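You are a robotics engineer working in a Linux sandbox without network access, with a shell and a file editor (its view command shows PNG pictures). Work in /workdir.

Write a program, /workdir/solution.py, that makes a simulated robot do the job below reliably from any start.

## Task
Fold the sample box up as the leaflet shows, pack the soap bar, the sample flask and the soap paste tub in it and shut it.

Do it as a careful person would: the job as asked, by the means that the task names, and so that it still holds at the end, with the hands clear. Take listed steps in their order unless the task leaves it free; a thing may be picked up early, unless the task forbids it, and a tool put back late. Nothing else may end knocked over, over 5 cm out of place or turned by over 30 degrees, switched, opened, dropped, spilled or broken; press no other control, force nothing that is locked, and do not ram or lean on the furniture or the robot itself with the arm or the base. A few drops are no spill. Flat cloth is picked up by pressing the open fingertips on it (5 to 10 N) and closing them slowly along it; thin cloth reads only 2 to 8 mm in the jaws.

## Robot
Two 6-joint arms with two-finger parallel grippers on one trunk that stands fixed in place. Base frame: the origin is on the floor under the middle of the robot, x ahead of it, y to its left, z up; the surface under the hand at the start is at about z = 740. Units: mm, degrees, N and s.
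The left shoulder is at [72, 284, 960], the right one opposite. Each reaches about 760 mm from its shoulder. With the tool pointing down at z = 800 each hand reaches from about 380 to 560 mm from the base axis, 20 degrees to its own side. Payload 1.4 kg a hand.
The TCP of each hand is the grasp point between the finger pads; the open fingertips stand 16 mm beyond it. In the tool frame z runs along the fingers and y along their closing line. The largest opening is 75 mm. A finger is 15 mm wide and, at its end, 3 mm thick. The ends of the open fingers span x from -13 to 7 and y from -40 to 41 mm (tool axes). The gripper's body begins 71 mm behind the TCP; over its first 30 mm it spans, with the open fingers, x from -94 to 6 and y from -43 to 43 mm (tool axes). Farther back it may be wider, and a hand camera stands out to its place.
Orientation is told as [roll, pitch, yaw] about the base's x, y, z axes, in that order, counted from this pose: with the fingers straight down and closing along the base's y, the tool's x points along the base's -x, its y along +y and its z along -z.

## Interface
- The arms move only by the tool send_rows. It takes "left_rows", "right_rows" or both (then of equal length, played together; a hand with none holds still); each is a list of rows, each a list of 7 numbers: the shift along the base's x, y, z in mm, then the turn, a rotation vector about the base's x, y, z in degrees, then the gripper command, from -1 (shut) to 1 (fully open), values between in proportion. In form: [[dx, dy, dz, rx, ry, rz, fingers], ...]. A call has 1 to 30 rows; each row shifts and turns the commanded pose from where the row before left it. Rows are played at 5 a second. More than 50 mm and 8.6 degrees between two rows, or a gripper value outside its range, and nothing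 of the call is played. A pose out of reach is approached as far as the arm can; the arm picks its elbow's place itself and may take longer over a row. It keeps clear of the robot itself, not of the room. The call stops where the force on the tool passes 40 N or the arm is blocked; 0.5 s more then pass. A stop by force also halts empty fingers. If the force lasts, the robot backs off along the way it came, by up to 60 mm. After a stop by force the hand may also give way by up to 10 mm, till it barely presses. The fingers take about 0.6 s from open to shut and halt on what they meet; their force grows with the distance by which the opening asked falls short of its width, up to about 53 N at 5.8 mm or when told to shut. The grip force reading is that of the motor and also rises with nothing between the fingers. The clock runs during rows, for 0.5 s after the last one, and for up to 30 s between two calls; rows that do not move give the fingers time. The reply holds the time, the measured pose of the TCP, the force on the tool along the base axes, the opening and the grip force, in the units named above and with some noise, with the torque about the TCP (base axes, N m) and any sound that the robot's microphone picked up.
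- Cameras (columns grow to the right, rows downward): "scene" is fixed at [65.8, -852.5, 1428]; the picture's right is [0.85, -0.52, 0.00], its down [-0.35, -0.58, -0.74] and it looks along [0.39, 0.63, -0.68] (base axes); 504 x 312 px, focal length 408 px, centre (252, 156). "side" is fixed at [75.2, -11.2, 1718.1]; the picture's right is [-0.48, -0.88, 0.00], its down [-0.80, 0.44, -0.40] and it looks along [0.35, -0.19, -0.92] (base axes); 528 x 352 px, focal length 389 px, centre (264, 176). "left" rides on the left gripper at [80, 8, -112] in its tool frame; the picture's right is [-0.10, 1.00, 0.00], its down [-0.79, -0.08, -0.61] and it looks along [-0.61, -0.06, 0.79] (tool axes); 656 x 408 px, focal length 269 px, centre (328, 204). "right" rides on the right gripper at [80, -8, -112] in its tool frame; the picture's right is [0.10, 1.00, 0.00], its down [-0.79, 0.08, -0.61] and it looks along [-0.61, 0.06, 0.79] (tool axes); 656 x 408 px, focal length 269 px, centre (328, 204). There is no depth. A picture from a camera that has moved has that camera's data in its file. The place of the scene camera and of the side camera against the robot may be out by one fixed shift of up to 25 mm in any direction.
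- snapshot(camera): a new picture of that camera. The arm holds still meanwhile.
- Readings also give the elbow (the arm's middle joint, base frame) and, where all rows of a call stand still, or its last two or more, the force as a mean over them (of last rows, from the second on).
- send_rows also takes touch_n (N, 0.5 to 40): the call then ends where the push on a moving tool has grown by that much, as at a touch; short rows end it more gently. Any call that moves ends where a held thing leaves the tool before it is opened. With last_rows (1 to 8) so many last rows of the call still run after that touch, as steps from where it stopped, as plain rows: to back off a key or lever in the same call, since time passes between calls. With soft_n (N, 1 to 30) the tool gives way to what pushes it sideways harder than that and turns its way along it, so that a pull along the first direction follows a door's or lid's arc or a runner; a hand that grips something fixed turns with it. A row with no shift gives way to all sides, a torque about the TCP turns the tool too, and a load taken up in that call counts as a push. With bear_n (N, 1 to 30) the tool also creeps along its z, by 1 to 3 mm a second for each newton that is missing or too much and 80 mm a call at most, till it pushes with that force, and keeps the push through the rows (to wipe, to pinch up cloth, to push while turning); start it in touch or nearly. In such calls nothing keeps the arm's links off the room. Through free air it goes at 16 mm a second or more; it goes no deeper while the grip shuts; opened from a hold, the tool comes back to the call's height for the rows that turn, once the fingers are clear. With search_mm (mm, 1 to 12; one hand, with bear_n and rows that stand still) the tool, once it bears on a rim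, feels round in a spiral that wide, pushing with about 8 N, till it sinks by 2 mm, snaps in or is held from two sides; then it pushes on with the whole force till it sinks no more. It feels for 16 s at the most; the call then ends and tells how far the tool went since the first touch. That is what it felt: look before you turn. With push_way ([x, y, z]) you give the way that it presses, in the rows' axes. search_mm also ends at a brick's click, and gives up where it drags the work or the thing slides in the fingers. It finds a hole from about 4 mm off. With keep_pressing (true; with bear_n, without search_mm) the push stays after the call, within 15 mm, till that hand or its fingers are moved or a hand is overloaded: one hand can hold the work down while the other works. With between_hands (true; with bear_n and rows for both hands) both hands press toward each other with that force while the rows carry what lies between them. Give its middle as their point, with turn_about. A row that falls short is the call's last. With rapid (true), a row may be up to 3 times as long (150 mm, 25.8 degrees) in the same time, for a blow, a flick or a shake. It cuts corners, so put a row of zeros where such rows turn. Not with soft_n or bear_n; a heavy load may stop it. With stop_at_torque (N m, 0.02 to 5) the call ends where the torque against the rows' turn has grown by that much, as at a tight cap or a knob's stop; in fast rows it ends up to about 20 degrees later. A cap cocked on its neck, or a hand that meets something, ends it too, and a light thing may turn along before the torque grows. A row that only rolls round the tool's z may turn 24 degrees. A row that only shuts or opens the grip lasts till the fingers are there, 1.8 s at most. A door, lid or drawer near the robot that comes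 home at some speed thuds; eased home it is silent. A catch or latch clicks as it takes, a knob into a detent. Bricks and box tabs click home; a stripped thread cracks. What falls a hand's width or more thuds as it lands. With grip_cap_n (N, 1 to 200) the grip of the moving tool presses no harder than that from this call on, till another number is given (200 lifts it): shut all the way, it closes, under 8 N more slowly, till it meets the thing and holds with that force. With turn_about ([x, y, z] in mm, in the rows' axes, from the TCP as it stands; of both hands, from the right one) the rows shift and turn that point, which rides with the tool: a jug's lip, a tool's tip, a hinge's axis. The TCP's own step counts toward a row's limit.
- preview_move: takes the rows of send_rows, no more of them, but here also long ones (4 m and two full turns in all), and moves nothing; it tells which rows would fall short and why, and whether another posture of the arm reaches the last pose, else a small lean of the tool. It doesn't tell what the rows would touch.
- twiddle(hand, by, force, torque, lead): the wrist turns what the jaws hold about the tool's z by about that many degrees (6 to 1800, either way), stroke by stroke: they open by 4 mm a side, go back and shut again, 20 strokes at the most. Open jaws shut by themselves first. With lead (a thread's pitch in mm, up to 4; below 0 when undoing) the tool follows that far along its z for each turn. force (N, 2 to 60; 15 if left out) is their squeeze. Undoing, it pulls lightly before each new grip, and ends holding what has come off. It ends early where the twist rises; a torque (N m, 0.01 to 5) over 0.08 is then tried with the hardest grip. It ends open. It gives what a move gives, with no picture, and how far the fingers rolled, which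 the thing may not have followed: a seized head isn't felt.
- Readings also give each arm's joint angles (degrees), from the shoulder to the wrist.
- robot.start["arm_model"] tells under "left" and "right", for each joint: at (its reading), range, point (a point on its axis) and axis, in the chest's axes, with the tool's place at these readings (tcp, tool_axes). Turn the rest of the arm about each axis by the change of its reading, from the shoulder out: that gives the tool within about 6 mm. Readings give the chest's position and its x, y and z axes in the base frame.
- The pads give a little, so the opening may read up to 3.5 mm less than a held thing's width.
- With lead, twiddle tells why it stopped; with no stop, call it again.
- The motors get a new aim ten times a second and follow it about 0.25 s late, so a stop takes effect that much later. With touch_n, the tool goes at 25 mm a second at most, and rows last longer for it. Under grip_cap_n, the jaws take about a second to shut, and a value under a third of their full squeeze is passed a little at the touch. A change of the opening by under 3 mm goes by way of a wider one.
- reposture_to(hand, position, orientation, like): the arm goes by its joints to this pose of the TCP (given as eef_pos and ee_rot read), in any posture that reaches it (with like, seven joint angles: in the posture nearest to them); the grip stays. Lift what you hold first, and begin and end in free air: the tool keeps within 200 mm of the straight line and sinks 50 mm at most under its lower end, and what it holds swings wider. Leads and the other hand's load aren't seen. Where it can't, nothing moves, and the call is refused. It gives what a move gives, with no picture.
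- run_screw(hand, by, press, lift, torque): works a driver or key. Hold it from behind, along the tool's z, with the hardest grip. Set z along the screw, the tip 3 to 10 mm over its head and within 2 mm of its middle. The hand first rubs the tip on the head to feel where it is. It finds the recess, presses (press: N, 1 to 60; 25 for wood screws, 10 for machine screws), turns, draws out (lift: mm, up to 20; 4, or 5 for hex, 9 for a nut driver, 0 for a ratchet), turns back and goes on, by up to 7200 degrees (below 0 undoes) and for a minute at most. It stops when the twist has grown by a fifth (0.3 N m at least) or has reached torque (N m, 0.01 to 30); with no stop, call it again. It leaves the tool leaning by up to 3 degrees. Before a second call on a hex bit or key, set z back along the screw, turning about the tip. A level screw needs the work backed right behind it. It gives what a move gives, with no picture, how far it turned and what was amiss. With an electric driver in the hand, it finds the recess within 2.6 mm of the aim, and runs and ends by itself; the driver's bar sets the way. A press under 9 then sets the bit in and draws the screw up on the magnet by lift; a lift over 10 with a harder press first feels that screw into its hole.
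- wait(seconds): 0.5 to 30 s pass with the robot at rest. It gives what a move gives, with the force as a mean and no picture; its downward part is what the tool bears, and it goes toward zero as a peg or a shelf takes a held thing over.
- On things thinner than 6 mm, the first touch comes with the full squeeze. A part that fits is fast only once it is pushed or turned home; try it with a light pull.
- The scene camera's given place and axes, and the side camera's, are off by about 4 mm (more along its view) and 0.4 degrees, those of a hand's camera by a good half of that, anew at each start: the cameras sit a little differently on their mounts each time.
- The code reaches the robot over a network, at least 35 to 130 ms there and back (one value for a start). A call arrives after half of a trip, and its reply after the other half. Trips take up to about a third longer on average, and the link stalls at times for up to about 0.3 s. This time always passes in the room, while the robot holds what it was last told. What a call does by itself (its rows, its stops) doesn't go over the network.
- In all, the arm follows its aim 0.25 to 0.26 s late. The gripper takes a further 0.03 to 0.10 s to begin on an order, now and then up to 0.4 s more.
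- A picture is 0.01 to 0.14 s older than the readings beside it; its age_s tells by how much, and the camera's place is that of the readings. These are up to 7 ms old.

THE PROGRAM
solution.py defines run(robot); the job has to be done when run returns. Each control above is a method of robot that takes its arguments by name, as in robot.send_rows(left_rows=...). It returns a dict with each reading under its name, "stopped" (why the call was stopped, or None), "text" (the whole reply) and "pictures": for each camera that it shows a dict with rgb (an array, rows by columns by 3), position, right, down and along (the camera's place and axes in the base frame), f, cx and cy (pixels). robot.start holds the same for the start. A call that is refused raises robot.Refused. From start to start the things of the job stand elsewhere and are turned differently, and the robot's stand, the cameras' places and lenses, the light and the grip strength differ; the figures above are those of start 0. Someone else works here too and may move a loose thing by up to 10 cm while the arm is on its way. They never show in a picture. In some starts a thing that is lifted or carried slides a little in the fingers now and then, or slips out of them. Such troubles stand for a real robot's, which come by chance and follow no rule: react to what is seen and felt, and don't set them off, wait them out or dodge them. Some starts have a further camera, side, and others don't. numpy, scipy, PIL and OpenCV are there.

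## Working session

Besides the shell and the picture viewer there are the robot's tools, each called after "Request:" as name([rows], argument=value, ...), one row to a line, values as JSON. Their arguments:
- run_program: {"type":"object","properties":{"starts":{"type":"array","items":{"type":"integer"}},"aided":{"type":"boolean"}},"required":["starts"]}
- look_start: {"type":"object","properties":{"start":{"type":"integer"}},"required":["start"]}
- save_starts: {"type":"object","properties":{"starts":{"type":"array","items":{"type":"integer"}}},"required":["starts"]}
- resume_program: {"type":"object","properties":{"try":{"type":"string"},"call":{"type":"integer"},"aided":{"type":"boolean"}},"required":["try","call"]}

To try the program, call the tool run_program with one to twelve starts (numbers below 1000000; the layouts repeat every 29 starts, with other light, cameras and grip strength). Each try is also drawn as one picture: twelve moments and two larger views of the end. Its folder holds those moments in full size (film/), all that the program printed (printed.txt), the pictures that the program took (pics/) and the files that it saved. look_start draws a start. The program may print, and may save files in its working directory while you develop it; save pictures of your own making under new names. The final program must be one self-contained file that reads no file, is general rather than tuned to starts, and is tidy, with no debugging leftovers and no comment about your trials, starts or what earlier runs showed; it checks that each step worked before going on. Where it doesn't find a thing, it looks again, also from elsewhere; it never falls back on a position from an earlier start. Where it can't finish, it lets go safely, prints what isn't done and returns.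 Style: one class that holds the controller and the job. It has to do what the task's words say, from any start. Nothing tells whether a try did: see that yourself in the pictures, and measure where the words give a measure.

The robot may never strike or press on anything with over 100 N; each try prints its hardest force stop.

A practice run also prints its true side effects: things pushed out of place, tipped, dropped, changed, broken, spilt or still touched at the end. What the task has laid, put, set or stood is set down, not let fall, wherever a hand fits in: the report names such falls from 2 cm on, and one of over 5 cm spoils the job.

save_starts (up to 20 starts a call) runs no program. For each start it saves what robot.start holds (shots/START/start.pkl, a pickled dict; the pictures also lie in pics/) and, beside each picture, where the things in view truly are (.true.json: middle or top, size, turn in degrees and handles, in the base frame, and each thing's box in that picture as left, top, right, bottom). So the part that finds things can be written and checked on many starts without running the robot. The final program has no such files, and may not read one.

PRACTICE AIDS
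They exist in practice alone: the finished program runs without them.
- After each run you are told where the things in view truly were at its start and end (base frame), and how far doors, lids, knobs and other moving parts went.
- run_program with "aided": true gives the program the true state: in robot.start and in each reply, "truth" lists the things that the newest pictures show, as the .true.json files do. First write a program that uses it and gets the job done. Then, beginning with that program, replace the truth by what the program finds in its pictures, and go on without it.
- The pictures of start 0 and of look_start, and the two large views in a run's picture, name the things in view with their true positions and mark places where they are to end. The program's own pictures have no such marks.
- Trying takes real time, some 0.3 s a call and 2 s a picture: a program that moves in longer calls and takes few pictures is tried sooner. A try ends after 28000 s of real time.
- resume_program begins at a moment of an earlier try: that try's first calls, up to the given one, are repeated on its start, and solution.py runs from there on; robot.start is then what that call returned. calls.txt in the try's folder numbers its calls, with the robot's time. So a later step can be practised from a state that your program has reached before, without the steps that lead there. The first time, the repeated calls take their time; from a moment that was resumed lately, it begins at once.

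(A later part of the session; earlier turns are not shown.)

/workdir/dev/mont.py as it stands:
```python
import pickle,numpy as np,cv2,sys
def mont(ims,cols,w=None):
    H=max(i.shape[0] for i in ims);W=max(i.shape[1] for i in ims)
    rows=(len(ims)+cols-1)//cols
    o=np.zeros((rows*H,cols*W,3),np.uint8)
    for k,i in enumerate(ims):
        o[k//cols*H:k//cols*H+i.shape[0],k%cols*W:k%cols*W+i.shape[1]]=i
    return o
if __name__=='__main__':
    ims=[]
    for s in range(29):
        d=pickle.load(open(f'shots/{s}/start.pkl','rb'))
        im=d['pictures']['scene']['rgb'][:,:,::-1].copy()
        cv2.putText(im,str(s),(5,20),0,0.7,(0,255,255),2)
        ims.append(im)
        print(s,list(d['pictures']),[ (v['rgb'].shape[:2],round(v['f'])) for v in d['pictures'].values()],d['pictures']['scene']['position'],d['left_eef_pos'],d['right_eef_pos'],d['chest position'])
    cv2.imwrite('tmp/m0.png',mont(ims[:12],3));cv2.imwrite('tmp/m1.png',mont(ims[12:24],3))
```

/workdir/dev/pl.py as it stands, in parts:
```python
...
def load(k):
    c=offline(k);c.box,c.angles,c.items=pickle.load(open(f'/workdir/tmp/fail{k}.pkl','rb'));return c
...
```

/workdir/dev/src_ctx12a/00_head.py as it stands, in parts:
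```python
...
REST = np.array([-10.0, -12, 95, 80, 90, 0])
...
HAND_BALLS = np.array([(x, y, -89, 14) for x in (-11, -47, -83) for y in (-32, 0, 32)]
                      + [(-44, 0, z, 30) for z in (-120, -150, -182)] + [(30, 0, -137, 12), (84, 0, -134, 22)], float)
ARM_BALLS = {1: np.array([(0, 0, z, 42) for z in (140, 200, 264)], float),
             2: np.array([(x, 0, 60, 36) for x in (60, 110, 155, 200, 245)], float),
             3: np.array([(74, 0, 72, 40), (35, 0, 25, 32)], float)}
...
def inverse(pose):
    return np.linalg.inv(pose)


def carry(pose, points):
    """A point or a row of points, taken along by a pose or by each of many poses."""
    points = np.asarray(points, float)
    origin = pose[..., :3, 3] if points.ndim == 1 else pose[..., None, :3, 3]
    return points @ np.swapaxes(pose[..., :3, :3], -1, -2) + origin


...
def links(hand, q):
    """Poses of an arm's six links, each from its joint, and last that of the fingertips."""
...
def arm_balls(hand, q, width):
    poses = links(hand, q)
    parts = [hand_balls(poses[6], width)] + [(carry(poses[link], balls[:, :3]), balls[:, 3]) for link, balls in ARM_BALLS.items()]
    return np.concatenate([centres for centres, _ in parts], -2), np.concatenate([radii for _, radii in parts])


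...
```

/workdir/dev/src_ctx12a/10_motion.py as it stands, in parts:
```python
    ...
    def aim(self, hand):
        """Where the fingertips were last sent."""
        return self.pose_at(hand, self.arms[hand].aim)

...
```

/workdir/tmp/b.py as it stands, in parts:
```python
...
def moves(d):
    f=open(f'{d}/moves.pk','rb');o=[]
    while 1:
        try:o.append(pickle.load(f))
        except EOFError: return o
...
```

```bash
cd /workdir && cat dev/mv.py; grep -l "forearm on the other arm" runs/*/log.txt; grep -H "on the other arm" runs/*/log.txt | cut -c1-170; grep -H "would meet the other arm" runs/*/log.txt | cut -c1-200; cat > dev/arms.py <<'E'
exec(open('/workdir/dev/lib.py').read())
d=sys.argv[1]
f=open(f'/workdir/runs/{d}/moves.pk','rb');M=[]
while 1:
    try: M.append(pickle.load(f))
    except EOFError: break
print(type(M[0]), M[0] if not isinstance(M[0],dict) else M[0].keys())
E
python3 dev/arms.py 096_start76 | cut -c1-1500
```

```text
exec(open('/workdir/dev/lib.py').read())
d=glob.glob(f'runs/{sys.argv[1]}*')[0];fh=open(d+'/moves.pk','rb')
for l in open(d+'/log.txt'):
    for _ in range(l.count(' aim[')):
        x=pickle.load(fh)
        if int(sys.argv[2])<=int(l.split()[0])<=int(sys.argv[3]): print(l.split()[0],x[0],'q',x[3],'sent-q',x[4]-x[3],'body %.0f %.0f'%tuple(clearance(arm_balls(x[0],q,58),BODY) for q in x[3:5]))
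runs/091_start47/log.txt
runs/096_start76/log.txt
runs/091_start47/log.txt:198 stop in row 4 (right hand): the force on the tool passed its limit at 40 N (the readings are from after the stop) (forearm on the other arm);
runs/096_start76/log.txt:198 stop in row 19 (right hand): the force on the tool passed its limit at 40 N (the readings are from after the stop) (forearm on the other arm)
runs/038_start18/log.txt:376 765.8 L aim[50 -4  0] e[0. 0. 0.] F[ 2 -1 18] w0.2 g40 left hand out of reach, approached as far as the arm can: row 4 (row 4: the arm would meet the other arm; short by 3
runs/038_start18/log.txt:379 767.3 R aim[25 -3 58] e[0. 0. 0.] F[-5  5 -2] w44.4 g0 right hand out of reach, approached as far as the arm can: row 1 (row 1: the arm would meet the other arm; short by 
runs/047_start18/log.txt:178 stop  right hand out of reach, approached as far as the arm can: row 17 (row 17: the arm would meet the other arm; short by 9.0 mm and 1.0 degrees)
runs/091_start41/log.txt:372 stop  right hand out of reach, approached as far as the arm can: row 25 (row 25: the arm would meet the other arm; short by 5.0 mm and 1.0 degrees) w0.0 g37 w36.3 g0 
runs/091_start52/log.txt:330 stop  right hand out of reach, approached as far as the arm can: row 6 (row 6: the arm would meet the other arm; short by 26.0 mm and 3.0 degrees) w74.8 g0 w0.0 g40 
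runs/091_start52/log.txt:340 stop  right hand out of reach, approached as far as the arm can: row 5 (row 5: the arm would meet the other arm; short by 18.0 mm and 2.0 degrees) w74.8 g0 w0.0 g39 
runs/094_start41/log.txt:423 stop  right hand out of reach, approached as far as the arm can: row 2 (row 2: the arm would meet the other arm; short by 24.0 mm and 3.0 degrees) w0.0 g37 w35.8 g0 
<class 'tuple'> ('left', 'swing', array([30.6, 14.7, 94.7, 70.2, 89.3, 29.9]), array([ -9.4, -12.4,  95. ,  80.2,  90.4,   0.5]), array([-10.4, -13. ,  95.8,  81. ,  90.8,  -0.8]), array([-1., -1.,  1.,  1.,  1., -1.]), array([0., 0., 0., 0., 0., 0.]), array([-0.6,  0.4,  0. , -0.2, -0.4, -0.5]), 10)
```

View /workdir/runs/096_start76/film.png

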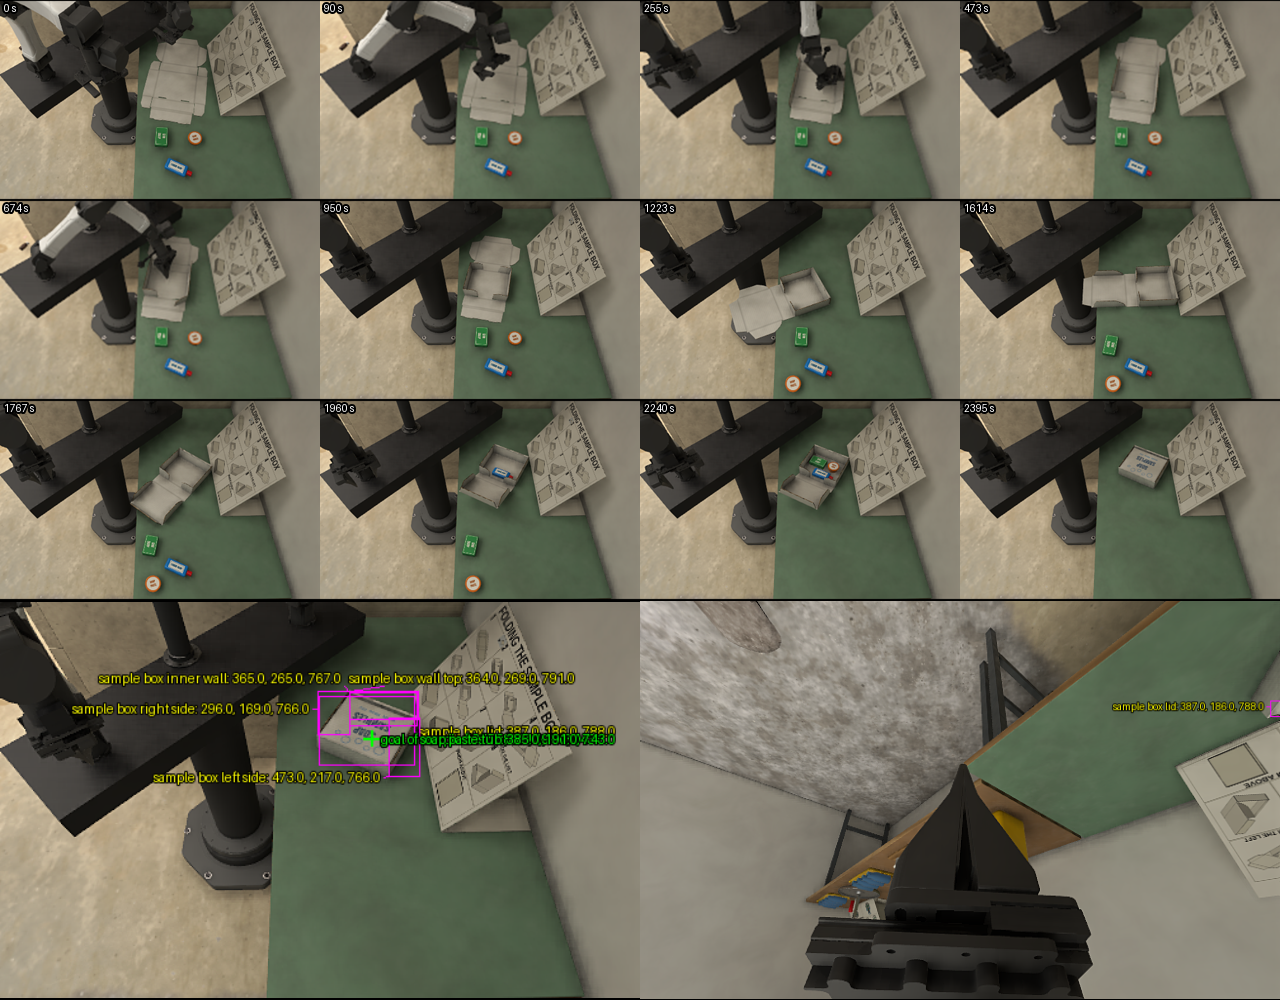

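```bash
cd /workdir && cat > dev/arms.py <<'E'
exec(open('/workdir/dev/lib.py').read())
names=['fing']*16+['hand%d'%i for i in range(len(HAND_BALLS))]+[f'L{k}_{i}' for k,b in ARM_BALLS.items() for i in range(len(b))]
def scan(d):
    fh=open(d+'/moves.pk','rb');cur={};out=[]
    for l in open(d+'/log.txt'):
        for _ in range(l.count(' aim[')):
            try: x=pickle.load(fh)
            except EOFError: return out
            cur[x[0]]=x[3]
            if len(cur)==2: out.append((int(l.split()[0]),cur['left'],cur['right'],l.strip()))
    return out
def near(ql,qr):
    (a,ra),(b,rb)=arm_balls('left',ql,20),arm_balls('right',qr,20)
    D=np.linalg.norm(a[:,None]-b,axis=2)-ra[:,None]-rb
    return D
if __name__=='__main__':
  for spec in sys.argv[1:]:
    d,*cs=spec.split(',')
    for c,ql,qr,l in scan('runs/'+d):
        if str(c) in cs:
            D=near(ql,qr);o=np.dstack(np.unravel_index(np.argsort(D,None)[:4],D.shape))[0]
            print(d,l[:70]);print('  ql',ql,'qr',qr,[(names[i],names[j],round(D[i,j])) for i,j in o])
            Ll,Lr=links('left',ql),links('right',qr)
            print('   left links 3,4,5 origins in right forearm frame',[carry(inverse(Lr[2]),Ll[k][:3,3]) for k in (3,4,5)])
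            print('   right links 3,4,5 origins in left forearm frame',[carry(inverse(Ll[2]),Lr[k][:3,3]) for k in (3,4,5)])
E
python3 dev/arms.py 096_start76,152,175,205 091_start47,197,201,205,206
```

```text
096_start76 152 409.5 L aim[  95 -115   74] e[-0.5 -8.5 -0.5] F[-4  7  0] w36.0 g0
  ql [ 25.1  68.8  30.4  59.4  74.6 -29.2] qr [ 52.6  52.4  79.5  35.  103.6  76.5] [('hand13', 'L3_0', 59), ('L1_2', 'L2_4', 65), ('L1_2', 'L3_1', 67), ('L1_2', 'L3_0', 69)]
   left links 3,4,5 origins in right forearm frame [array([ 296.8, -141.4,  204.4]), array([ 347.1, -167.7,  157. ]), array([ 347.1, -167.7,  157. ])]
   right links 3,4,5 origins in left forearm frame [array([  92.1, -101.9,  -38.8]), array([ 107.2,  -85.5, -109.4]), array([ 107.2,  -85.5, -109.4])]
096_start76 175 460.2 L aim[  95 -115   74] e[  2.2 -12.6   7.9] F[-4  7  0] w36.0
  ql [ 25.3  69.7  27.1  60.5  74.8 -28.8] qr [ 49.2  48.6  89.2  23.2  94.1 -46.2] [('hand13', 'L3_0', 58), ('hand12', 'L3_0', 78), ('L2_2', 'L3_0', 80), ('L2_1', 'L3_0', 82)]
   left links 3,4,5 origins in right forearm frame [array([ 290.6, -107.2,  242.6]), array([ 346.3, -134.8,  202.4]), array([ 346.3, -134.8,  202.4])]
   right links 3,4,5 origins in left forearm frame [array([ 108.9, -131.1,  -45.7]), array([ 123.5, -107.9, -114.4]), array([ 123.5, -107.9, -114.4])]
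096_start76 205 516.9 R aim[-42  35   5] e[-1.   0.1 -1.6] F[-1  0 10] w0.0 g0
  ql [-10.5 -13.3  94.3  77.   88.4  -0.9] qr [53.2 54.4 75.3 31.5 95.5 18. ] [('fing', 'L3_0', 200), ('fing', 'L3_0', 201), ('fing', 'L3_0', 201), ('fing', 'L3_0', 208)]
   left links 3,4,5 origins in right forearm frame [array([169.5, 229.2, 401.6]), array([229. , 210.5, 361.8]), array([229. , 210.5, 361.8])]
   right links 3,4,5 origins in left forearm frame [array([ 233.6, -277. , -253.2]), array([ 240. , -260.8, -325.1]), array([ 240. , -260.8, -325.1])]
096_start76 205 516.9 L aim[  95 -112   59] e[0.1 0.2 0.1] F[ 1 -3  1] w35.9 g0
  ql [ 24.4  69.5  31.8  59.7  74.8 -29. ] qr [53.2 54.4 75.3 31.5 95.5 18. ] [('L1_2', 'L2_4', 56), ('L1_2', 'L3_1', 56), ('L1_2', 'L3_0', 56), ('hand13', 'L3_0', 59)]
   left links 3,4,5 origins in right forearm frame [array([ 306.8, -147.8,  189.4]), array([ 355.4, -171.4,  138.9]), array([ 355.4, -171.4,  138.9])]
   right links 3,4,5 origins in left forearm frame [array([ 87.8, -95.5, -32.6]), array([ 106.5,  -72.1, -100.3]), array([ 106.5,  -72.1, -100.3])]
091_start47 197 565.9 L aim[ 56 -78  34] e[ 2.4 -1.7 -2.4] F[ 0 -2 -1] w30.3 g0 Rf
  ql [26.4 69.9 37.5 69.  85.9 61.9] qr [ 65.2  57.2  82.3  18.4 122.7 -36.4] [('L1_1', 'L3_0', 40), ('L1_1', 'L3_1', 45), ('L1_1', 'L2_4', 48), ('L1_2', 'L2_4', 54)]
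   left links 3,4,5 origins in right forearm frame [array([ 239.3, -267.6,  174.9]), array([ 295.3, -272.3,  126.8]), array([ 295.3, -272.3,  126.8])]
   right links 3,4,5 origins in left forearm frame [array([ 15.5, -91. , -94.5]), array([  35.2,  -63.1, -160.2]), array([  35.2,  -63.1, -160.2])]
091_start47 201 570.1 R aim[-1 22  5] e[-0.7  0.4 -1.5] F[3 1 5] w0.0 g42 the righ
  ql [26.4 69.9 37.5 69.  85.9 61.9] qr [ 65.4  58.4  82.3  17.  127.8 -37.2] [('L1_1', 'L3_0', 48), ('L1_1', 'L3_1', 52), ('L1_1', 'L2_4', 52), ('L1_1', 'L2_3', 58)]
   left links 3,4,5 origins in right forearm frame [array([ 229.4, -269.9,  179.5]), array([ 286.4, -274.5,  132.6]), array([ 286.4, -274.5,  132.6])]
   right links 3,4,5 origins in left forearm frame [array([  16.3,  -91.1, -103.5]), array([  35.9,  -62.9, -169.1]), array([  35.9,  -62.9, -169.1])]
091_start47 205 577.9 R aim[-21  36  30] e[ 1.2  1.9 -1.2] F[ 5  2 -2] w0.0 g42 bo
  ql [-10.4 -12.8  94.9  77.   88.6  -0.4] qr [ 68.2  53.2  85.2  20.6 128.9 -34.3] [('fing', 'L3_0', 161), ('fing', 'L3_0', 170), ('fing', 'L3_0', 172), ('fing', 'L3_0', 174)]
   left links 3,4,5 origins in right forearm frame [array([141.3,  57.4, 449.4]), array([202.4,  35.1, 414. ]), array([202.4,  35.1, 414. ])]
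   right links 3,4,5 origins in left forearm frame [array([ 129.5, -218.9, -263.1]), array([ 133.9, -196.5, -333.5]), array([ 133.9, -196.5, -333.5])]
091_start47 206 584.4 R aim[-328 -272  312] e[-0.3  0.1  1.7] F[ 2 -2  2] w0.0 g42
  ql [-10.4 -12.8  94.9  77.   88.6  -0.4] qr [-10.4 -13.7  95.1  79.6  90.   -0.9] [('L1_2', 'L1_2', 501), ('L1_1', 'L1_1', 507), ('L1_1', 'L1_2', 507), ('L1_2', 'L1_1', 508)]
   left links 3,4,5 origins in right forearm frame [array([129.9, 659.6,  75.5]), array([144.1, 669. ,   3.5]), array([144.1, 669. ,   3.5])]
   right links 3,4,5 origins in left forearm frame [array([ 121.1, -657.9,   78.9]), array([ 133.7, -666.4,    6.5]), array([ 133.7, -666.4,    6.5])]
```

View /workdir/runs/096_start76/film/01_90s.png

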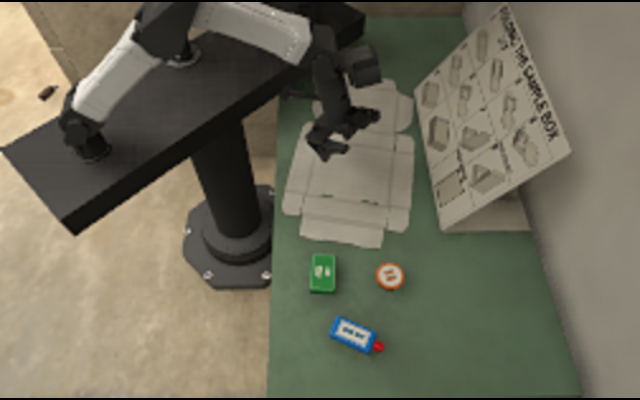

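```bash
cd /workdir && cat > dev/arms2.py <<'E'
__name__='x'
exec(open('/workdir/dev/arms.py').read())
rows=[]
ic,im=names.index('hand13'),names.index('L3_0')
for d in sorted(glob.glob('runs/09[1-6]_start*')):
    seen={}
    for c,ql,qr,l in scan(d):
        if np.abs(ql-REST).max()<8 or np.abs(qr-REST).max()<8: continue
        D=near(ql,qr)
        for a,b,qa,qb,dist in(('left','right',ql,qr,D[ic,im]),('right','left',qr,ql,D[im,ic])):
            if dist<68:
                A,B=links(a,qa),links(b,qb)
                cam=carry(A[6],HAND_BALLS[13,:3]);mot=carry(B[3],(74,0,72))
                rows.append((dist,d[5:],c,a,carry(inverse(B[3]),cam),carry(inverse(A[6]),mot),l[l.find('aim'):][:50]))
        grp=lambda n:n[:2] if n[0]=='L' else 'H'
        for i,j in zip(*np.nonzero(D<60)):
            k=tuple(sorted((grp(names[i]),grp(names[j]))))
            if k!=('H','H') and D[i,j]<seen.get(k,(99,))[0]: seen[k]=(round(D[i,j]),c)
    print(d[5:],' '.join(f'{a}-{b}:{v[0]}@{v[1]}' for (a,b),v in sorted(seen.items())))
last=None
for r in sorted(rows,key=lambda r:(r[1],r[2])):
    if last and last[1]==r[1] and abs(last[2]-r[2])<4 and abs(last[0]-r[0])<5: continue
    last=r;print('%.0f'%r[0],*r[1:4],r[4].round(),r[5].round(),r[6])
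E
time python3 dev/arms2.py | cut -c1-170 | awk 'NF>1'
```

```text
091_start30 H-L3:33@821 L1-L2:49@136 L1-L3:24@136 L3-L3:45@305
091_start31 H-L3:55@362 L2-L3:31@279 L3-L3:49@362
091_start32 L1-L2:50@262 L1-L3:42@264
091_start35 H-L3:48@193 L1-L2:46@193 L1-L3:48@193 L2-L2:47@732
091_start36 H-L3:49@217 L1-L3:58@672 L2-L2:58@672 L2-L3:46@213 L3-L3:34@290
091_start38 H-L3:38@174 L1-L2:46@144 L1-L3:47@144 L2-L2:58@144 L2-L3:43@727 L3-L3:38@237
091_start41 H-L3:29@644 L1-L2:57@126 L1-L3:50@126 L2-L3:26@377 L3-L3:52@783
091_start47 H-L3:36@673 L1-L2:38@193 L1-L3:27@193 L2-L2:35@672 L2-L3:39@673 L3-L3:57@673
091_start48 H-L3:50@174 L2-L3:47@415 L3-L3:34@419
091_start52 H-L2:59@212 H-L3:47@249 L2-L3:45@219 L3-L3:43@219
091_start54 H-L3:48@166 L1-L2:46@742 L2-L2:52@742 L2-L3:41@743 L3-L3:44@315
091_start68 H-L3:34@356 L1-L2:40@745 L2-L2:42@745 L3-L3:27@277
094_start31 H-L3:36@641 L2-L2:38@975 L2-L3:37@158 L3-L3:43@158
094_start32 H-L3:50@1067 L1-L2:55@262 L1-L3:45@262 L2-L3:34@962
094_start38 H-L3:44@220 L1-L2:37@220 L1-L3:28@220 L2-L2:58@185 L2-L3:46@854 L3-L3:36@287
094_start40 H-L3:33@671 L1-L2:35@187 L1-L3:39@187 L3-L3:50@252
094_start41 H-L3:31@649 L1-L3:53@178 L2-L2:46@1177 L2-L3:30@574 L3-L3:58@516
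094_start43 H-L3:30@1173 L1-L2:45@731 L1-L3:38@191 L2-L2:45@732 L2-L3:43@492 L3-L3:27@489
094_start44 H-L3:30@161 L1-L2:47@243 L1-L3:58@243 L2-L2:26@835 L2-L3:49@320
094_start48 H-L3:42@189 L1-L2:47@767 L2-L3:46@431 L3-L3:33@435
094_start49 H-L3:52@214 L1-L2:45@152 L1-L3:57@152 L3-L3:54@275
094_start52 H-L2:57@219 H-L3:43@266 L2-L3:42@224 L3-L3:40@224
094_start54 H-L3:51@202 L1-L2:50@957 L2-L2:57@957 L2-L3:36@958 L3-L3:41@387
094_start55 H-L3:48@370 L2-L2:48@938 L2-L3:32@364 L3-L3:40@368
095_start31 H-L3:35@730 L1-L2:45@454 L1-L3:51@454 L2-L3:49@147 L3-L3:44@228
095_start32 H-L3:55@1004 L1-L2:50@266 L1-L3:51@266 L2-L2:48@816 L2-L3:59@186
095_start38 H-L3:37@188 L1-L2:39@715 L1-L3:43@154 L2-L2:55@717 L2-L3:40@717 L3-L3:36@253
095_start41 H-L3:34@666 L1-L2:52@1142 L2-L2:39@1141 L2-L3:35@422 L3-L3:57@147
095_start42 H-L3:30@826 L2-L3:45@274 L3-L3:32@329
095_start43 H-L3:48@191 L1-L2:58@759 L1-L3:37@762 L2-L3:54@763 L3-L3:42@299
095_start45 H-L3:47@139 L1-L3:52@680 L2-L2:47@680 L2-L3:47@680 L3-L3:44@428
095_start50 H-L3:53@165 L1-L2:44@793 L2-L2:44@793 L2-L3:56@794 L3-L3:60@216
095_start54 H-L3:39@148 L1-L2:45@894 L2-L2:46@894 L2-L3:53@333 L3-L3:40@369
095_start56 H-L3:32@578 L1-L2:54@879 L2-L2:37@879 L2-L3:43@572 L3-L3:57@564
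095_start58 H-L3:43@911 L3-L3:54@441
095_start62 H-L3:50@703 L1-L2:50@353 L1-L3:54@353 L2-L3:56@265 L3-L3:50@460
096_start51 H-L2:53@197 H-L3:36@197 L1-L2:46@802 L2-L2:47@801 L2-L3:36@363 L3-L3:52@522
096_start53 H-L3:49@163 L1-L2:39@799 L2-L2:45@799 L3-L3:38@359
096_start57 H-L2:42@1124 H-L3:33@1124 L1-L2:36@205 L1-L3:21@205 L2-L3:50@508 L3-L3:45@495
096_start59 H-L3:30@927 L1-L2:47@171 L1-L3:27@171 L2-L2:58@178 L2-L3:44@278 L3-L3:39@358
096_start60 H-L3:30@653 L1-L2:59@926 L2-L3:41@408 L3-L3:45@213
096_start64 H-L3:45@183 L1-L2:30@727 L1-L3:41@727 L2-L2:41@727 L2-L3:54@249 L3-L3:56@934
096_start65 H-L3:45@802 L2-L3:42@282 L3-L3:37@316
096_start66 H-L2:54@238 H-L3:37@160 L2-L3:45@131 L3-L3:36@387
096_start75 H-L3:51@908 L1-L2:46@312 L2-L3:49@932
096_start76 H-L3:57@758 L1-L2:43@752 L1-L3:47@282 L2-L2:51@752 L2-L3:51@340
096_start85 H-L3:40@539 L1-L3:57@147 L2-L2:53@841 L2-L3:46@146
096_start97 H-L3:32@268 L1-L2:45@230 L1-L3:60@230 L2-L3:35@1046 L3-L3:34@350
64 091_start30 134 left [ 107. -115.  112.] [ 185.  -75. -144.] aim[  95 -115   72] e[-4.  -3.5 -3.3] F[-3  7  1] 
40 091_start30 171 left [121. -90.  60.] [ 179.   -0. -171.] aim[ 75 -46  33] e[-2.1  0.9 -2.6] F[0 7 4] w2.4 g
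55 091_start30 279 left [144.  93.  66.] [ 100.  -91. -205.] aim[-66 103  34] e[-0.3  4.6  0.7] F[0 1 1] w36.3 
67 091_start32 262 left [ 112. -120.   41.] [ 196.  -51. -174.] aim[ 75 -46  33] e[ 0.1  1.2 -1.5] F[4 1 4] w2.3 g
51 091_start35 157 left [132. -77. 131.] [ 145.  -78. -189.] aim[  95 -115   74] e[-2.6 -1.1 -4.3] F[-2  9  0] 
48 091_start35 193 left [  81. -110.   78.] [ 188.   36. -135.] aim[ 75 -46  33] e[ 0.5 -2.1 -2.6] F[0 6 3] w2.3 g
59 091_start35 277 left [ 96. 101.  10.] [ 129. -102. -180.] aim[63 57 34] e[-0.2 -0.3 -3.9] F[ 2 -5  2] w2.3 g
62 091_start35 738 left [130. -92. 135.] [  72. -111. -188.] aim[-84 166 125] e[-2.6  1.7  0.8] F[-5  4  0] w30
64 091_start38 139 left [135. -99. 121.] [ 113. -114. -180.] aim[  95 -115   74] e[-2.7 -3.4 -0.3] F[-4  6  0] 
38 091_start38 174 left [ 79. -96.  99.] [ 175.  -39. -120.] aim[ 75 -46  33] e[ 0.2  2.  -2.5] F[-3  7  4] w2.
56 091_start38 311 left [ 94. 116.  72.] [ 177.  -70. -152.] aim[75 46 33] e[-3.2 -2.7 -1.4] F[ 1 -6  2] w1.9 g
63 091_start41 123 left [  31. -112.   37.] [ 176.   78. -101.] aim[ -95 -115   73] e[-2.8  0.1 -2.1] F[1 5 0] w35
63 091_start41 197 left [116. -64. 171.] [ 152. -103. -155.] aim[  95 -115   73] e[ 0.   1.3 -2.5] F[-1  3  0] 
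63 091_start41 230 left [158. -52. 148.] [ 207.    4. -112.] aim[ 63 -57  36] e[ -1.3 -10.4  -0.7] F[-1  3  5] 
30 091_start41 508 left [105.  87.  66.] [ 167.  -27. -164.] aim[75 46 33] e[-1.2 -1.2 -2.8] F[ 1 -6 -2] w2.2 g
55 091_start41 643 left [106.  39. 178.] [  36. -105. -117.] aim[ 45 -74  41] e[ 1.3 13.  15.8] F[-1 -3 18] w27
39 091_start41 644 left [100.  43. 160.] [  35.  -88. -130.] aim[ 45 -78  24] e[ 3.1 20.7 30.7] F[-1  2 30] w0.
39 091_start41 648 left [101.  42. 159.] [  35.  -88. -132.] aim[ 45 -78  24] e[ 2.2 18.8 30.2] F[-2  2 22] w0.
50 091_start41 784 left [122. 101.  65.] [  85. -101. -181.] aim[ 45 -78  10] e[0.7 2.2 4.6] F[ 4 -2  2] w13.3 
55 091_start41 788 left [128. 103.  65.] [  89. -106. -184.] aim[ 45 -78  10] e[ 2.7  1.  -1.7] F[ 0  0 21] w12
57 091_start41 792 left [129. 105.  65.] [  89. -107. -185.] aim[ 45 -78  10] e[ 4.  -0.2 -2.5] F[ 1  0 24] w9.
44 091_start41 796 left [ 78. 103.  98.] [  68. -105. -128.] aim[ 45 -78  68] e[-0.4  0.6 -0.4] F[-1  0 -2] w30
65 091_start47 156 left [140. -93. 129.] [ 122. -106. -194.] aim[  95 -115   74] e[-3.7 -1.2  0.4] F[-2  7 -1] 
41 091_start47 287 left [87. 94. 30.] [ 109.  -98. -154.] aim[63 57 34] e[-3.  -0.3 -0.8] F[ 1 -5  4] w2.1 g
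65 091_start47 677 left [ 141. -105.   98.] [  51. -103. -200.] aim[-86 141 110] e[ 2.4  0.8 -2. ] F[ 0  1 -3] w29
57 091_start48 137 left [127. -86. 135.] [ 118. -106. -176.] aim[  95 -115   74] e[-2.7  1.5 -1.5] F[ 1 -1  1] 
50 091_start48 174 left [ 72. -96. 129.] [180. -43. -96.] aim[ 75 -46  33] e[0.6 3.1 1.6] F[-3  6  4] w2.4 g
64 091_start52 277 left [163.  68. 129.] [ 171.  -91. -139.] aim[ 63 -57  36] e[-1.9 -5.7  1.8] F[-2  4  4] w2.
51 091_start52 279 left [167.  15. 136.] [ 189.   43. -135.] aim[ 58 -88  36] e[ 1.1 -4.6  0.6] F[ 1 -6  1] w2.
51 091_start52 283 left [140.  18. 162.] [179.  46. -94.] aim[-44 -44   6] e[ 3.4  2.5 -0.8] F[-5  2  5] w0.
48 091_start54 166 left [158. -63. 106.] [ 171.  -54. -174.] aim[ 75 -46  33] e[-1.8  2.2 -3.3] F[-1  8  4] w2.
62 091_start54 210 left [172.  52. 127.] [ 166.   44. -216.] aim[-93 115  36] e[0.8 1.9 1.9] F[1 1 2] w35.8 g0
68 091_start54 318 left [ 84. 120.  23.] [ 136. -119. -146.] aim[63 57 35] e[-1.5 -1.7 -2.1] F[ 1 -4  1] w2.2 g
57 091_start68 149 left [ 109. -112.   92.] [ 154.  -89. -172.] aim[  95 -115   73] e[-2.8 -1.  -0.1] F[0 0 0] w36
41 091_start68 185 left [121. -91.  64.] [ 173.  -35. -174.] aim[ 75 -46  33] e[-1.1  1.5 -0.8] F[-1  4  4] w2.
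34 091_start68 356 left [138.  69.  91.] [ 161.  -38. -176.] aim[75 46 33] e[-0.5  0.4 -1.5] F[ 5 -1  2] w2.0 g
40 094_start31 262 left [107.  11. 168.] [  95. -102. -136.] aim[  95 -115   73] e[-1.7  3.3 -0.4] F[1 0 2] w35
51 094_start31 264 left [145.  13. 159.] [  88. -106. -174.] aim[  93 -115   33] e[-1.5 -0.1  2.2] F[-1  0  2] 
42 094_start31 646 left [125.  27. 159.] [  63.  -96. -169.] aim[ 45 -76  10] e[2.8 1.1 4.8] F[5 1 3] w11.9 g10
44 094_start31 650 left [130.  26. 158.] [  67.  -97. -174.] aim[ 45 -76  10] e[ 4.3  0.4 -0.1] F[ 1  3 23] w16
43 094_start31 654 left [127.  25. 159.] [  66.  -96. -171.] aim[ 45 -76  10] e[4.3 0.2 1.5] F[ 1 -1  1] w29.8 
65 094_start31 978 left [151. -97.  44.] [  48.  -93. -213.] aim[-84 165  76] e[12.9  6.1 -4.8] F[ 5  0 -2] w2.
54 094_start31 980 left [136. -96.  92.] [  47. -103. -171.] aim[-84 144 110] e[ 0.6 -1.2 -2.9] F[ 0  2 -3] w29
61 094_start31 981 left [ 137. -104.   88.] [  48. -110. -176.] aim[44 -5  4] e[11.9 -1.9  0.7] F[2 4 1] w0.1 g38 
62 094_start32 260 left [ 112. -114.   42.] [ 191.  -48. -175.] aim[ 75 -46  33] e[-2.3  2.2 -2.5] F[6 0 6] w2.5 g
60 094_start32 471 left [141. -99.  92.] [  49.  110. -172.] aim[ 45 -78  24] e[-4.9  6.1 -3.4] F[-1 -8 10] w17
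52 094_start32 475 left [ 124. -100.   95.] [  45.  105. -156.] aim[ 45 -78  24] e[ -6.9   2.5 -19.3] F[0 1 3] w13
53 094_start32 896 left [ 99.  58. 168.] [  65. -108.  -98.] aim[  2 111  74] e[-4.2 -1.3  2. ] F[ 1 -1 -2] w0.
63 094_start32 957 left [146.  58. 157.] [  50. -119. -152.] aim[ -4 -60  90] e[  2.5  -3.4 -72.1] F[-1 -4 12] 
60 094_start32 961 left [136.  59. 158.] [  51. -116. -145.] aim[ -4 -60  90] e[-10.   -5.  -82.7] F[ 0  3 12] 
59 094_start32 965 left [145.  58. 151.] [  49. -115. -150.] aim[ -4 -60  90] e[ -6.5   7.4 -83.7] F[-1 -2 13] 
65 094_start32 969 left [ 84.  58. 185.] [  73. -120.  -91.] aim[ -2 111  75] e[ 1.1  0.6 -1.2] F[ 1  0 -4] w0.
46 094_start38 179 left [117. -96.  99.] [ 127.  -91. -174.] aim[  95 -115   74] e[-2.9  1.5 -1. ] F[-1  1  2] 
60 094_start38 181 left [152. -94.  86.] [ 112.  -93. -209.] aim[  93 -115   34] e[-1.8  0.6  2.9] F[1 0 1] w36
44 094_start38 220 left [103. -94.  32.] [ 181.   -6. -176.] aim[ 75 -46  33] e[-2.   1.6 -1.5] F[-5  6  4] w1.
56 094_start38 368 left [ 99. 115.  75.] [ 178.  -67. -155.] aim[75 46 33] e[-1.8 -0.4 -0.8] F[ 2 -4  3] w2.0 g
57 094_start40 151 left [124. -77. 148.] [ 100. -116. -158.] aim[  95 -115   74] e[-4.7 -0.  -1.3] F[-5  5  0] 
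65 094_start40 866 left [141. 103.  39.] [ 189.  -70. -146.] aim[  0 -59 101] e[-3.9  0.4 -4. ] F[ 0 -1  2] w45
50 094_start41 176 left [  47. -108.   60.] [ 165.   71. -100.] aim[ -95 -115   73] e[-2.   0.7 -0.3] F[1 5 1] w35
46 094_start41 328 left [121.  -6. 169.] [186.   2. -97.] aim[ 63 -57  36] e[ -5.2 -12.1   0.8] F[-2  4  5] 
31 094_start41 649 left [108.  86.  69.] [ 167.  -24. -167.] aim[75 46 33] e[-1.2  0.3 -3.9] F[ 2 -5  0] w2.3 g
50 094_start43 191 left [ 117. -103.   75.] [ 188.   22. -168.] aim[ 75 -46  33] e[-2.3  5.1 -1.2] F[-1 10  3] w2.
49 094_start43 311 left [ 90. 104.  36.] [ 150.  -87. -152.] aim[63 57 35] e[-1.7 -1.2 -1.5] F[ 2 -6  0] w2.1 g
30 094_start44 161 left [119. -76.  95.] [ 146.  -52. -178.] aim[  95 -115   73] e[-2.9  1.  -3.7] F[ 0 -1  2] 
47 094_start44 163 left [153. -75.  80.] [ 137.  -52. -214.] aim[  93 -115   33] e[-1.7  0.2 -0.5] F[1 0 2] w36
62 094_start44 195 left [  51. -116.   33.] [ 121.  114. -100.] aim[ 63 -57  36] e[ -1.  -12.3   0.1] F[-2  5  4] 
55 094_start44 243 left [  92. -102.   17.] [ 175.   65. -171.] aim[ 75 -46  33] e[-1.6  0.1 -3.6] F[-2  8  2] w2.
59 094_start48 148 left [126. -90. 134.] [ 122. -107. -177.] aim[  95 -115   74] e[-4.   1.  -0.1] F[0 1 2] w36
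42 094_start48 189 left [ 77. -89. 126.] [173. -42. -99.] aim[ 75 -46  33] e[-1.9  2.5 -2. ] F[-2  7  4] w2.
56 094_start49 153 left [ 101. -114.   55.] [ 184.  -44. -177.] aim[-75 -46  34] e[ 2.1  2.5 -3.1] F[-1 -2  1] w2.
52 094_start49 214 left [117. -91. 125.] [ 196.    6. -153.] aim[ 75 -46  33] e[-2.   3.8 -2.7] F[0 9 3] w2.1 g
55 094_start49 280 left [ 86. 116.  79.] [ 184.  -57. -113.] aim[63 57 36] e[-2.2  7.9 -0.2] F[ 3 -3  5] w2.8 g
46 094_start52 298 left [162. -19. 133.] [ 190.  -20. -131.] aim[ 63 -57  36] e[-1.1 -6.5 -1.2] F[-3  3  5] w2.
68 094_start52 303 left [132. -72. 163.] [ 142.  112. -105.] aim[ 60 -88  76] e[ 1.1 -0.5 -1.2] F[-1  0 -4] w30
58 094_start52 1122 left [ 94.  63. 172.] [ 113. -116. -149.] aim[-86 188  93] e[-0.3 -3.2 -0.1] F[-1 -3  0] w2.
51 094_start54 202 left [160. -64. 109.] [ 173.  -57. -174.] aim[ 75 -46  33] e[-0.8 -0.9 -3.6] F[-1  7  2] w1.
59 094_start54 390 left [ 73. 121.  70.] [164. -83. -98.] aim[63 57 36] e[-4.   6.  -2.3] F[ 3 -4  2] w2.1 g
65 095_start31 301 left [166.  -7. 160.] [ 209.   -7. -109.] aim[ 63 -57  36] e[ -2.5 -13.9  -0.5] F[-2  3  4] 
53 095_start31 454 left [  77. -104.   24.] [ 134.  103. -138.] aim[-56  81  35] e[ 2.  -0.8 -0. ] F[ 7 -2  5] w2.
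64 095_start32 558 right [ 122. -102.   15.] [  72.  123. -157.] aim[ 45 -78  24] e[-3.   3.2 -7.3] F[0 0 6] w13.5 
64 095_start38 149 left [136. -99. 119.] [ 111. -114. -180.] aim[  95 -115   74] e[-5.6 -0.1 -0.1] F[-5  6 -1] 
37 095_start38 188 left [ 77. -95.  99.] [ 174.  -39. -118.] aim[ 75 -46  33] e[-1.1  3.  -1.1] F[-5  9  3] w1.
58 095_start38 336 left [ 89. 119.  68.] [ 178.  -71. -150.] aim[75 46 33] e[-2.4 -1.6  0.3] F[ 3 -4  4] w1.9 g
68 095_start41 258 left [165. -23. 161.] [ 211.   -5. -109.] aim[ 63 -57  36] e[ -1.1 -15.4   0.5] F[-2  3  4] 
48 095_start41 654 left [119.  46. 161.] [  48.  -98. -169.] aim[ 45 -78  10] e[0.3 1.9 9. ] F[3 3 4] w13.4 g4 
49 095_start41 658 left [125.  46. 159.] [  52.  -96. -178.] aim[ 45 -78  10] e[ 3.8 -0.2  1.5] F[ 0  1 22] w13
50 095_start41 662 left [127.  46. 160.] [  51.  -98. -179.] aim[ 45 -78  10] e[ 4.7 -1.   0.3] F[ 1  0 23] w8.
52 095_start41 666 left [ 69.  45. 177.] [  32. -101. -122.] aim[ 45 -78  68] e[-2.1 -4.7  2.9] F[ 0 -1 -2] w29
62 095_start41 1145 left [ 105. -117.   42.] [ 101. -104. -199.] aim[-85 191  92] e[ 4.1 -3.3 -1.8] F[ 4 -1 -2] w2.
53 095_start41 1147 left [  85. -114.   85.] [ 104. -111. -155.] aim[-85 170 126] e[-2.  -5.1  3.2] F[ 0  0 -2] w29
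58 095_start41 1148 left [  86. -120.   81.] [ 105. -116. -159.] aim[ 1 -7  6] e[ 3.  -2.2 -1.3] F[1 3 1] w0.0 g34 
50 095_start42 297 left [173. -29. 115.] [ 115.  101. -171.] aim[-58  89  34] e[0.2 1.4 1.7] F[0 0 1] w36.1 g0
45 095_start42 301 left [172.   4. 114.] [ 138.   83. -174.] aim[-56  78  34] e[1.1 0.6 0.3] F[-5  0  3] w1.9 g
55 095_start42 334 left [ 84. 109.  30.] [ 153.  -94. -147.] aim[63 57 35] e[-0.3 -0.8 -0.4] F[ 3 -4  2] w2.1 g
48 095_start43 191 left [ 120. -100.   70.] [ 184.   25. -173.] aim[ 75 -46  33] e[-2.5  5.4 -4. ] F[-3 11  3] w2.
50 095_start43 304 left [ 91. 105.  34.] [ 151.  -88. -154.] aim[63 57 35] e[-1.3 -1.6 -2.5] F[ 2 -5  2] w2.2 g
57 095_start45 205 left [ 106. -112.   44.] [ 182.   54. -176.] aim[ 75 -46  33] e[-0.3  2.7 -3.5] F[-1  8  2] w2.
53 095_start50 165 left [152.   5. 156.] [  70. -105. -178.] aim[  95 -115   75] e[-3.7  1.2 -4.3] F[-2  7  0] 
63 095_start50 275 left [134. 109.  81.] [  93. -104. -202.] aim[-61  96  34] e[-0.8  2.5  1.9] F[0 1 2] w35.9 
39 095_start54 148 left [ 69. -90. 117.] [ 166.  -57. -145.] aim[  95 -115   73] e[-1.9  1.5  1.3] F[-1  5  0] 
44 095_start54 151 left [111. -88. 119.] [ 156.  -58. -186.] aim[  93 -115   33] e[-2.3 -1.4  0.5] F[1 0 1] w36
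58 095_start54 234 left [  85. -119.   67.] [ 200.   28. -147.] aim[ 75 -46  33] e[-0.   1.  -3.3] F[-1  6  2] w2.
68 095_start54 372 left [ 82. 121.  26.] [ 135. -119. -143.] aim[63 57 35] e[-0.9 -1.7 -0.7] F[ 1 -5  1] w1.9 g
51 095_start56 109 left [115. -94. 119.] [ 190.   37. -118.] aim[ -95 -115   73] e[-0.7  0.8 -3.1] F[ 3  6 -1] 
58 095_start56 111 left [147. -90. 102.] [ 197.   33. -153.] aim[ -93 -115   33] e[-1.3 -1.7  0.9] F[-1  0  2] 
66 095_start56 118 left [ 116. -110.  121.] [ 121.  122. -128.] aim[ -67 -101   75] e[ 2.2 -2.3 -3.1] F[ 1  1 -3] 
55 095_start56 193 left [183. -16. 113.] [ 157.  -68. -196.] aim[-75 -46  33] e[ 2.  -0.8 -3.2] F[2 6 1] w1.9 g
62 095_start56 368 left [ 91. 122.  72.] [ 165.  -92. -117.] aim[56 81 36] e[ 2.1 -1.3 -1.1] F[ 1 -3  3] w2.0 g
56 095_start56 884 left [ 118. -109.   82.] [  70. -113. -167.] aim[-85 169 126] e[ 2.1  6.6 -0.8] F[ 0  1 -2] w29
66 095_start58 259 left [156.  83. 123.] [  54. -112. -188.] aim[-93 115  32] e[-0.5 -2.3 -0.3] F[0 0 2] w35.8 
65 095_start58 288 right [ 49. -47. 187.] [187. -59. -90.] aim[ 95 115  72] e[-0.7  4.1 -0.3] F[-6 -2  0] w36
56 095_start58 290 right [ 86. -47. 180.] [ 185.  -61. -128.] aim[ 93 115  32] e[-0.   1.   2.2] F[ 0 -1  2] w36
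60 095_start62 232 right [  85. -111.   22.] [ 155.   98. -146.] aim[ 75 -46  33] e[-3.1  3.  -0.6] F[4 6 4] w2.0 g
44 096_start51 161 left [114. -73. 137.] [ 127.  -94. -157.] aim[  95 -115   73] e[ 0.9  2.6 -2.2] F[-2  6  0] 
58 096_start51 163 left [148. -75. 130.] [ 123.  -98. -192.] aim[  93 -115   33] e[ 0.1 -0.   2.7] F[0 0 1] w36
36 096_start51 197 left [ 42. -90.  50.] [ 170.   34. -101.] aim[ 75 -46  33] e[ 0.4  0.8 -1.4] F[-1  6  2] w2.
49 096_start53 163 left [  75. -101.  119.] [ 175.  -64. -138.] aim[  95 -115   73] e[-2.9 -0.1  0.4] F[-1  6  0] 
55 096_start53 166 left [115. -99. 119.] [ 169.  -68. -177.] aim[  93 -115   33] e[-2.7 -0.7  0.5] F[ 0 -1  3] 
51 096_start53 201 left [  78. -106.   35.] [ 176.   64. -139.] aim[ 75 -46  33] e[-0.7  1.  -2.2] F[0 8 3] w2.5 g
60 096_start53 285 left [177.  37. 125.] [ 166.   86. -161.] aim[-56  78  34] e[ 0.9  0.3 -0.4] F[-1  1  0] w2.
65 096_start57 170 left [150. -75. 139.] [ 119. -111. -184.] aim[  95 -115   74] e[ 0.4  2.5 -4.2] F[-4  6  0] 
55 096_start57 205 left [ 120. -104.   99.] [ 196.  -23. -156.] aim[ 75 -46  33] e[-0.8  1.5 -1.6] F[-4  8  3] w2.
68 096_start57 779 left [168. -60. 138.] [  17. -106. -168.] aim[-86 115 133] e[-0.  -0.2 -2.6] F[-5  5 -5] w2.
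58 096_start57 783 left [ 126. -100.  113.] [  88. -106. -191.] aim[-86 166 126] e[ 3.  -2.4 -0.2] F[-2  3 -1] w30
64 096_start59 171 left [ 108. -115.  111.] [ 186.  -74. -144.] aim[  95 -115   72] e[-3.3 -0.6 -6.8] F[-1  6  0] 
36 096_start59 209 left [ 53. -96.  64.] [ 173.   34. -111.] aim[ 75 -46  33] e[-1.7  2.3 -2.7] F[-1  8  4] w2.
59 096_start59 329 left [147.  96.  66.] [  98.  -95. -207.] aim[-66 103  34] e[0.3 5.9 1.7] F[-1  1  0] w36.5 
59 096_start59 365 left [ 85. 112.  27.] [ 156.  -97. -148.] aim[63 57 35] e[-2.  -2.3 -2.3] F[ 3 -5  1] w2.3 g
63 096_start60 627 left [136.  46. 170.] [  24. -108. -151.] aim[ 45 -74  41] e[ 0.2  4.1 -4.6] F[-2 -4  6] w27
52 096_start60 628 left [134.  49. 156.] [  23.  -90. -167.] aim[ 45 -78  24] e[0.4 4.7 9.4] F[-1 -2 16] w22.3 
52 096_start60 632 left [133.  49. 157.] [  24.  -90. -169.] aim[ 45 -78  24] e[ 1.  -0.9 10.1] F[ 0 -1 -1] w14
52 096_start60 636 left [137.  49. 154.] [  24.  -89. -173.] aim[45 34  4] e[ 0.7  1.2 -1.2] F[0 0 6] w0.3 g37 
51 096_start60 640 left [132.  48. 156.] [  24.  -90. -169.] aim[45 34  4] e[ 0.7  3.9 -3.5] F[ 0  3 14] w0.3 g
36 096_start60 640 left [132.   4. 152.] [  80.  -91. -172.] aim[ 46 -78  14] e[0. 0. 0.] F[-1  0  0] w13.8 g3
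35 096_start60 644 left [132.  -3. 150.] [  90.  -90. -170.] aim[ 45 -79  10] e[3.4 1.7 0.2] F[ 3  0 23] w12.9 
37 096_start60 648 left [134.  -4. 151.] [  89.  -92. -171.] aim[ 45 -79  10] e[ 4.2  0.2 -0.8] F[ 4  0 25] w8.
32 096_start60 652 left [ 77.  -6. 166.] [  71.  -92. -118.] aim[ 45 -78  68] e[-2.1 -3.7 -0.1] F[ 0  0 -2] w29
45 096_start64 183 left [119. -89. 108.] [ 151.  -65. -185.] aim[  95 -115   74] e[-5.2 -1.1 -1. ] F[-2  7 -1] 
60 096_start64 185 left [154. -87. 100.] [ 139.  -68. -219.] aim[  93 -115   34] e[-5.8 -1.8  4. ] F[ 0 -2  2] 
66 096_start64 186 left [162. -86. 107.] [ 136.  -76. -223.] aim[  93 -115   34] e[ 6.6 -0.2  0.4] F[ 0 -2  2] 
64 096_start64 733 left [ 114. -110.  117.] [ 106. -111. -189.] aim[-84 140 109] e[0.1 3.9 1.9] F[-4  5  0] w29.5 
42 096_start66 158 left [ 44. -97.  96.] [ 174.  -48. -115.] aim[  95 -115   73] e[-4.7 -0.7  0.2] F[-1  5  0] 
38 096_start66 162 left [ 86. -93. 108.] [ 163.  -57. -156.] aim[  93 -115   33] e[ 0.8 -0.9 -0.7] F[0 0 4] w1.
57 096_start66 192 left [  55. -109.   30.] [ 121.  109. -106.] aim[ 63 -57  36] e[-2.1 -8.7  0.3] F[-3  6  4] w2.
41 096_start66 238 left [ 44. -94.  42.] [ 172.   46. -105.] aim[ 75 -46  33] e[-1.   0.2 -1.9] F[-1  7  2] w2.
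57 096_start75 501 left [118. -82. 146.] [  88.  116. -108.] aim[ 45 -78  24] e[ -6.5  -0.3 -20.5] F[0 0 4] w13
64 096_start75 736 left [  74. -115.  124.] [ 130.  116. -152.] aim[ 85 168 127] e[ 2.6 -0.2  0.9] F[-1  1 -2] w30
59 096_start76 152 left [131. -78. 144.] [ 108. -106. -186.] aim[  95 -115   74] e[-0.5 -8.5 -0.5] F[-4  7  0] 
58 096_start76 175 left [140. -46. 160.] [  82. -115. -168.] aim[  95 -115   74] e[  2.2 -12.6   7.9] F[-4  7  
59 096_start76 205 left [153. -78. 120.] [ 107.  -97. -203.] aim[  95 -112   59] e[0.1 0.2 0.1] F[ 1 -3  1] w35
68 096_start76 244 left [141. -97. 126.] [ 123. -108. -195.] aim[  95 -115   74] e[-2.7 -0.5  0.1] F[-4  6  0] 
64 096_start76 753 left [151. -86. 124.] [  35. -102. -191.] aim[-85 103 105] e[-2.8  5.1  0.2] F[-5  5 -4] w2.
58 096_start76 757 left [ 105. -114.   96.] [ 109.  -99. -198.] aim[-85 141 109] e[ 1.1  0.9 -2.6] F[-3  4 -1] w29
52 096_start85 111 left [115. -95. 119.] [ 191.   35. -117.] aim[ -95 -115   73] e[-0.8  0.7 -3.1] F[3 5 0] w36
57 096_start85 113 left [146. -91. 100.] [ 197.   33. -153.] aim[ -93 -115   33] e[ 0.2 -0.1  1.1] F[0 0 1] w36
65 096_start85 120 left [ 114. -111.  120.] [ 120.  122. -127.] aim[ -67 -101   75] e[ 2.3  0.3 -2.1] F[ 0  0 -2] 
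45 096_start85 147 left [157. -35. 131.] [ 116. -100. -156.] aim[-63 -57  36] e[ 6.2 -7.6  0.2] F[4 4 5] w2.1 g
48 096_start85 210 left [167.  11. 130.] [ 138.  -80. -187.] aim[-75 -46  33] e[ 2.7 -2.3 -2.8] F[0 4 0] w2.1 g
62 096_start85 372 left [ 91. 122.  72.] [ 162.  -94. -117.] aim[56 81 36] e[-0.5  0.7 -1.6] F[-1 -3  1] w2.3 g
60 096_start85 540 left [137.  50. 163.] [  44. -105. -180.] aim[ 65 -78  10] e[0.2 1.6 5.1] F[4 1 3] w13.3 g2 
60 096_start85 544 left [141.  49. 161.] [  49. -105. -186.] aim[ 65 -78  10] e[ 2.1  0.4 -0. ] F[ 1  0 24] w13
62 096_start85 548 left [143.  49. 163.] [  48. -106. -187.] aim[ 65 -78  10] e[ 2.8 -0.7 -1.3] F[ 3  0 25] w8.
59 096_start85 552 left [ 86.  48. 183.] [  28. -107. -131.] aim[ 65 -78  68] e[-1.2 -3.   1.5] F[ 1  0 -2] w29
58 096_start85 846 left [ 134. -102.   87.] [  55. -113. -161.] aim[-86 142 110] e[ 1.1  0.1 -3.8] F[ 1  0 -2] w29
59 096_start97 227 left [ 106. -114.   92.] [ 156.  -90. -170.] aim[  95 -115   73] e[-5.  -1.5  1.1] F[-4  4  0] 
32 096_start97 268 left [ 71. -94.  74.] [ 178.  -12. -129.] aim[ 75 -46  33] e[-0.4  3.9  0.8] F[0 4 6] w2.4 g
34 096_start97 433 left [135.  72.  88.] [ 158.  -43. -176.] aim[75 46 33] e[-2.5 -0.5 -2. ] F[ 3 -2  1] w2.1 g
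62 096_start97 531 left [170.  60. 123.] [  27.  -93. -194.] aim[ 45 -78  24] e[-8.3  4.8 -4.8] F[-1 -4  9] w18
50 096_start97 535 left [152.  59. 126.] [  31.  -88. -178.] aim[ 45 -78  24] e[ -9.2   0.6 -20.1] F[0 0 3] w13
37 096_start97 536 left [147.  26. 133.] [  63.  -87. -177.] aim[ 45 -79  10] e[-8.9  2.6 -6.2] F[1 4 7] w11.6 
35 096_start97 540 left [141.  25. 137.] [  66.  -88. -171.] aim[ 45 -79  10] e[ -8.4  -1.9 -10.5] F[-1 -1 24] 
33 096_start97 544 left [139.  24. 138.] [  68.  -88. -168.] aim[ 45 -79  10] e[ -7.4  -2.6 -10.3] F[-1  0 26] 
35 096_start97 550 left [146.  25. 133.] [  65.  -87. -173.] aim[47 32  3] e[-0.6  0.2 -0.7] F[-1  0  6] w0.2 g
37 096_start97 554 left [147.  25. 133.] [  65.  -88. -174.] aim[47 32  3] e[-0.7  0.9 -1.6] F[ 0  0 17] w0.2 g
60 096_start97 789 left [ 105. -102.   12.] [  17.  101. -144.] aim[ 84 117 135] e[1.7 4.1 0.9] F[ 3  2 -5] w2.6 g
48 096_start97 791 left [115. -95. 109.] [ 115.   86. -194.] aim[ 84 189  91] e[ 0.2 -4.   3. ] F[-4 -4  1] w2.
39 096_start97 793 left [ 79. -98.  98.] [ 108.   95. -158.] aim[ 84 168 125] e[-0.8  0.5  0.5] F[-1  1 -2] w29
real	0m5.458s
user	0m4.536s
sys	0m0.082s
```

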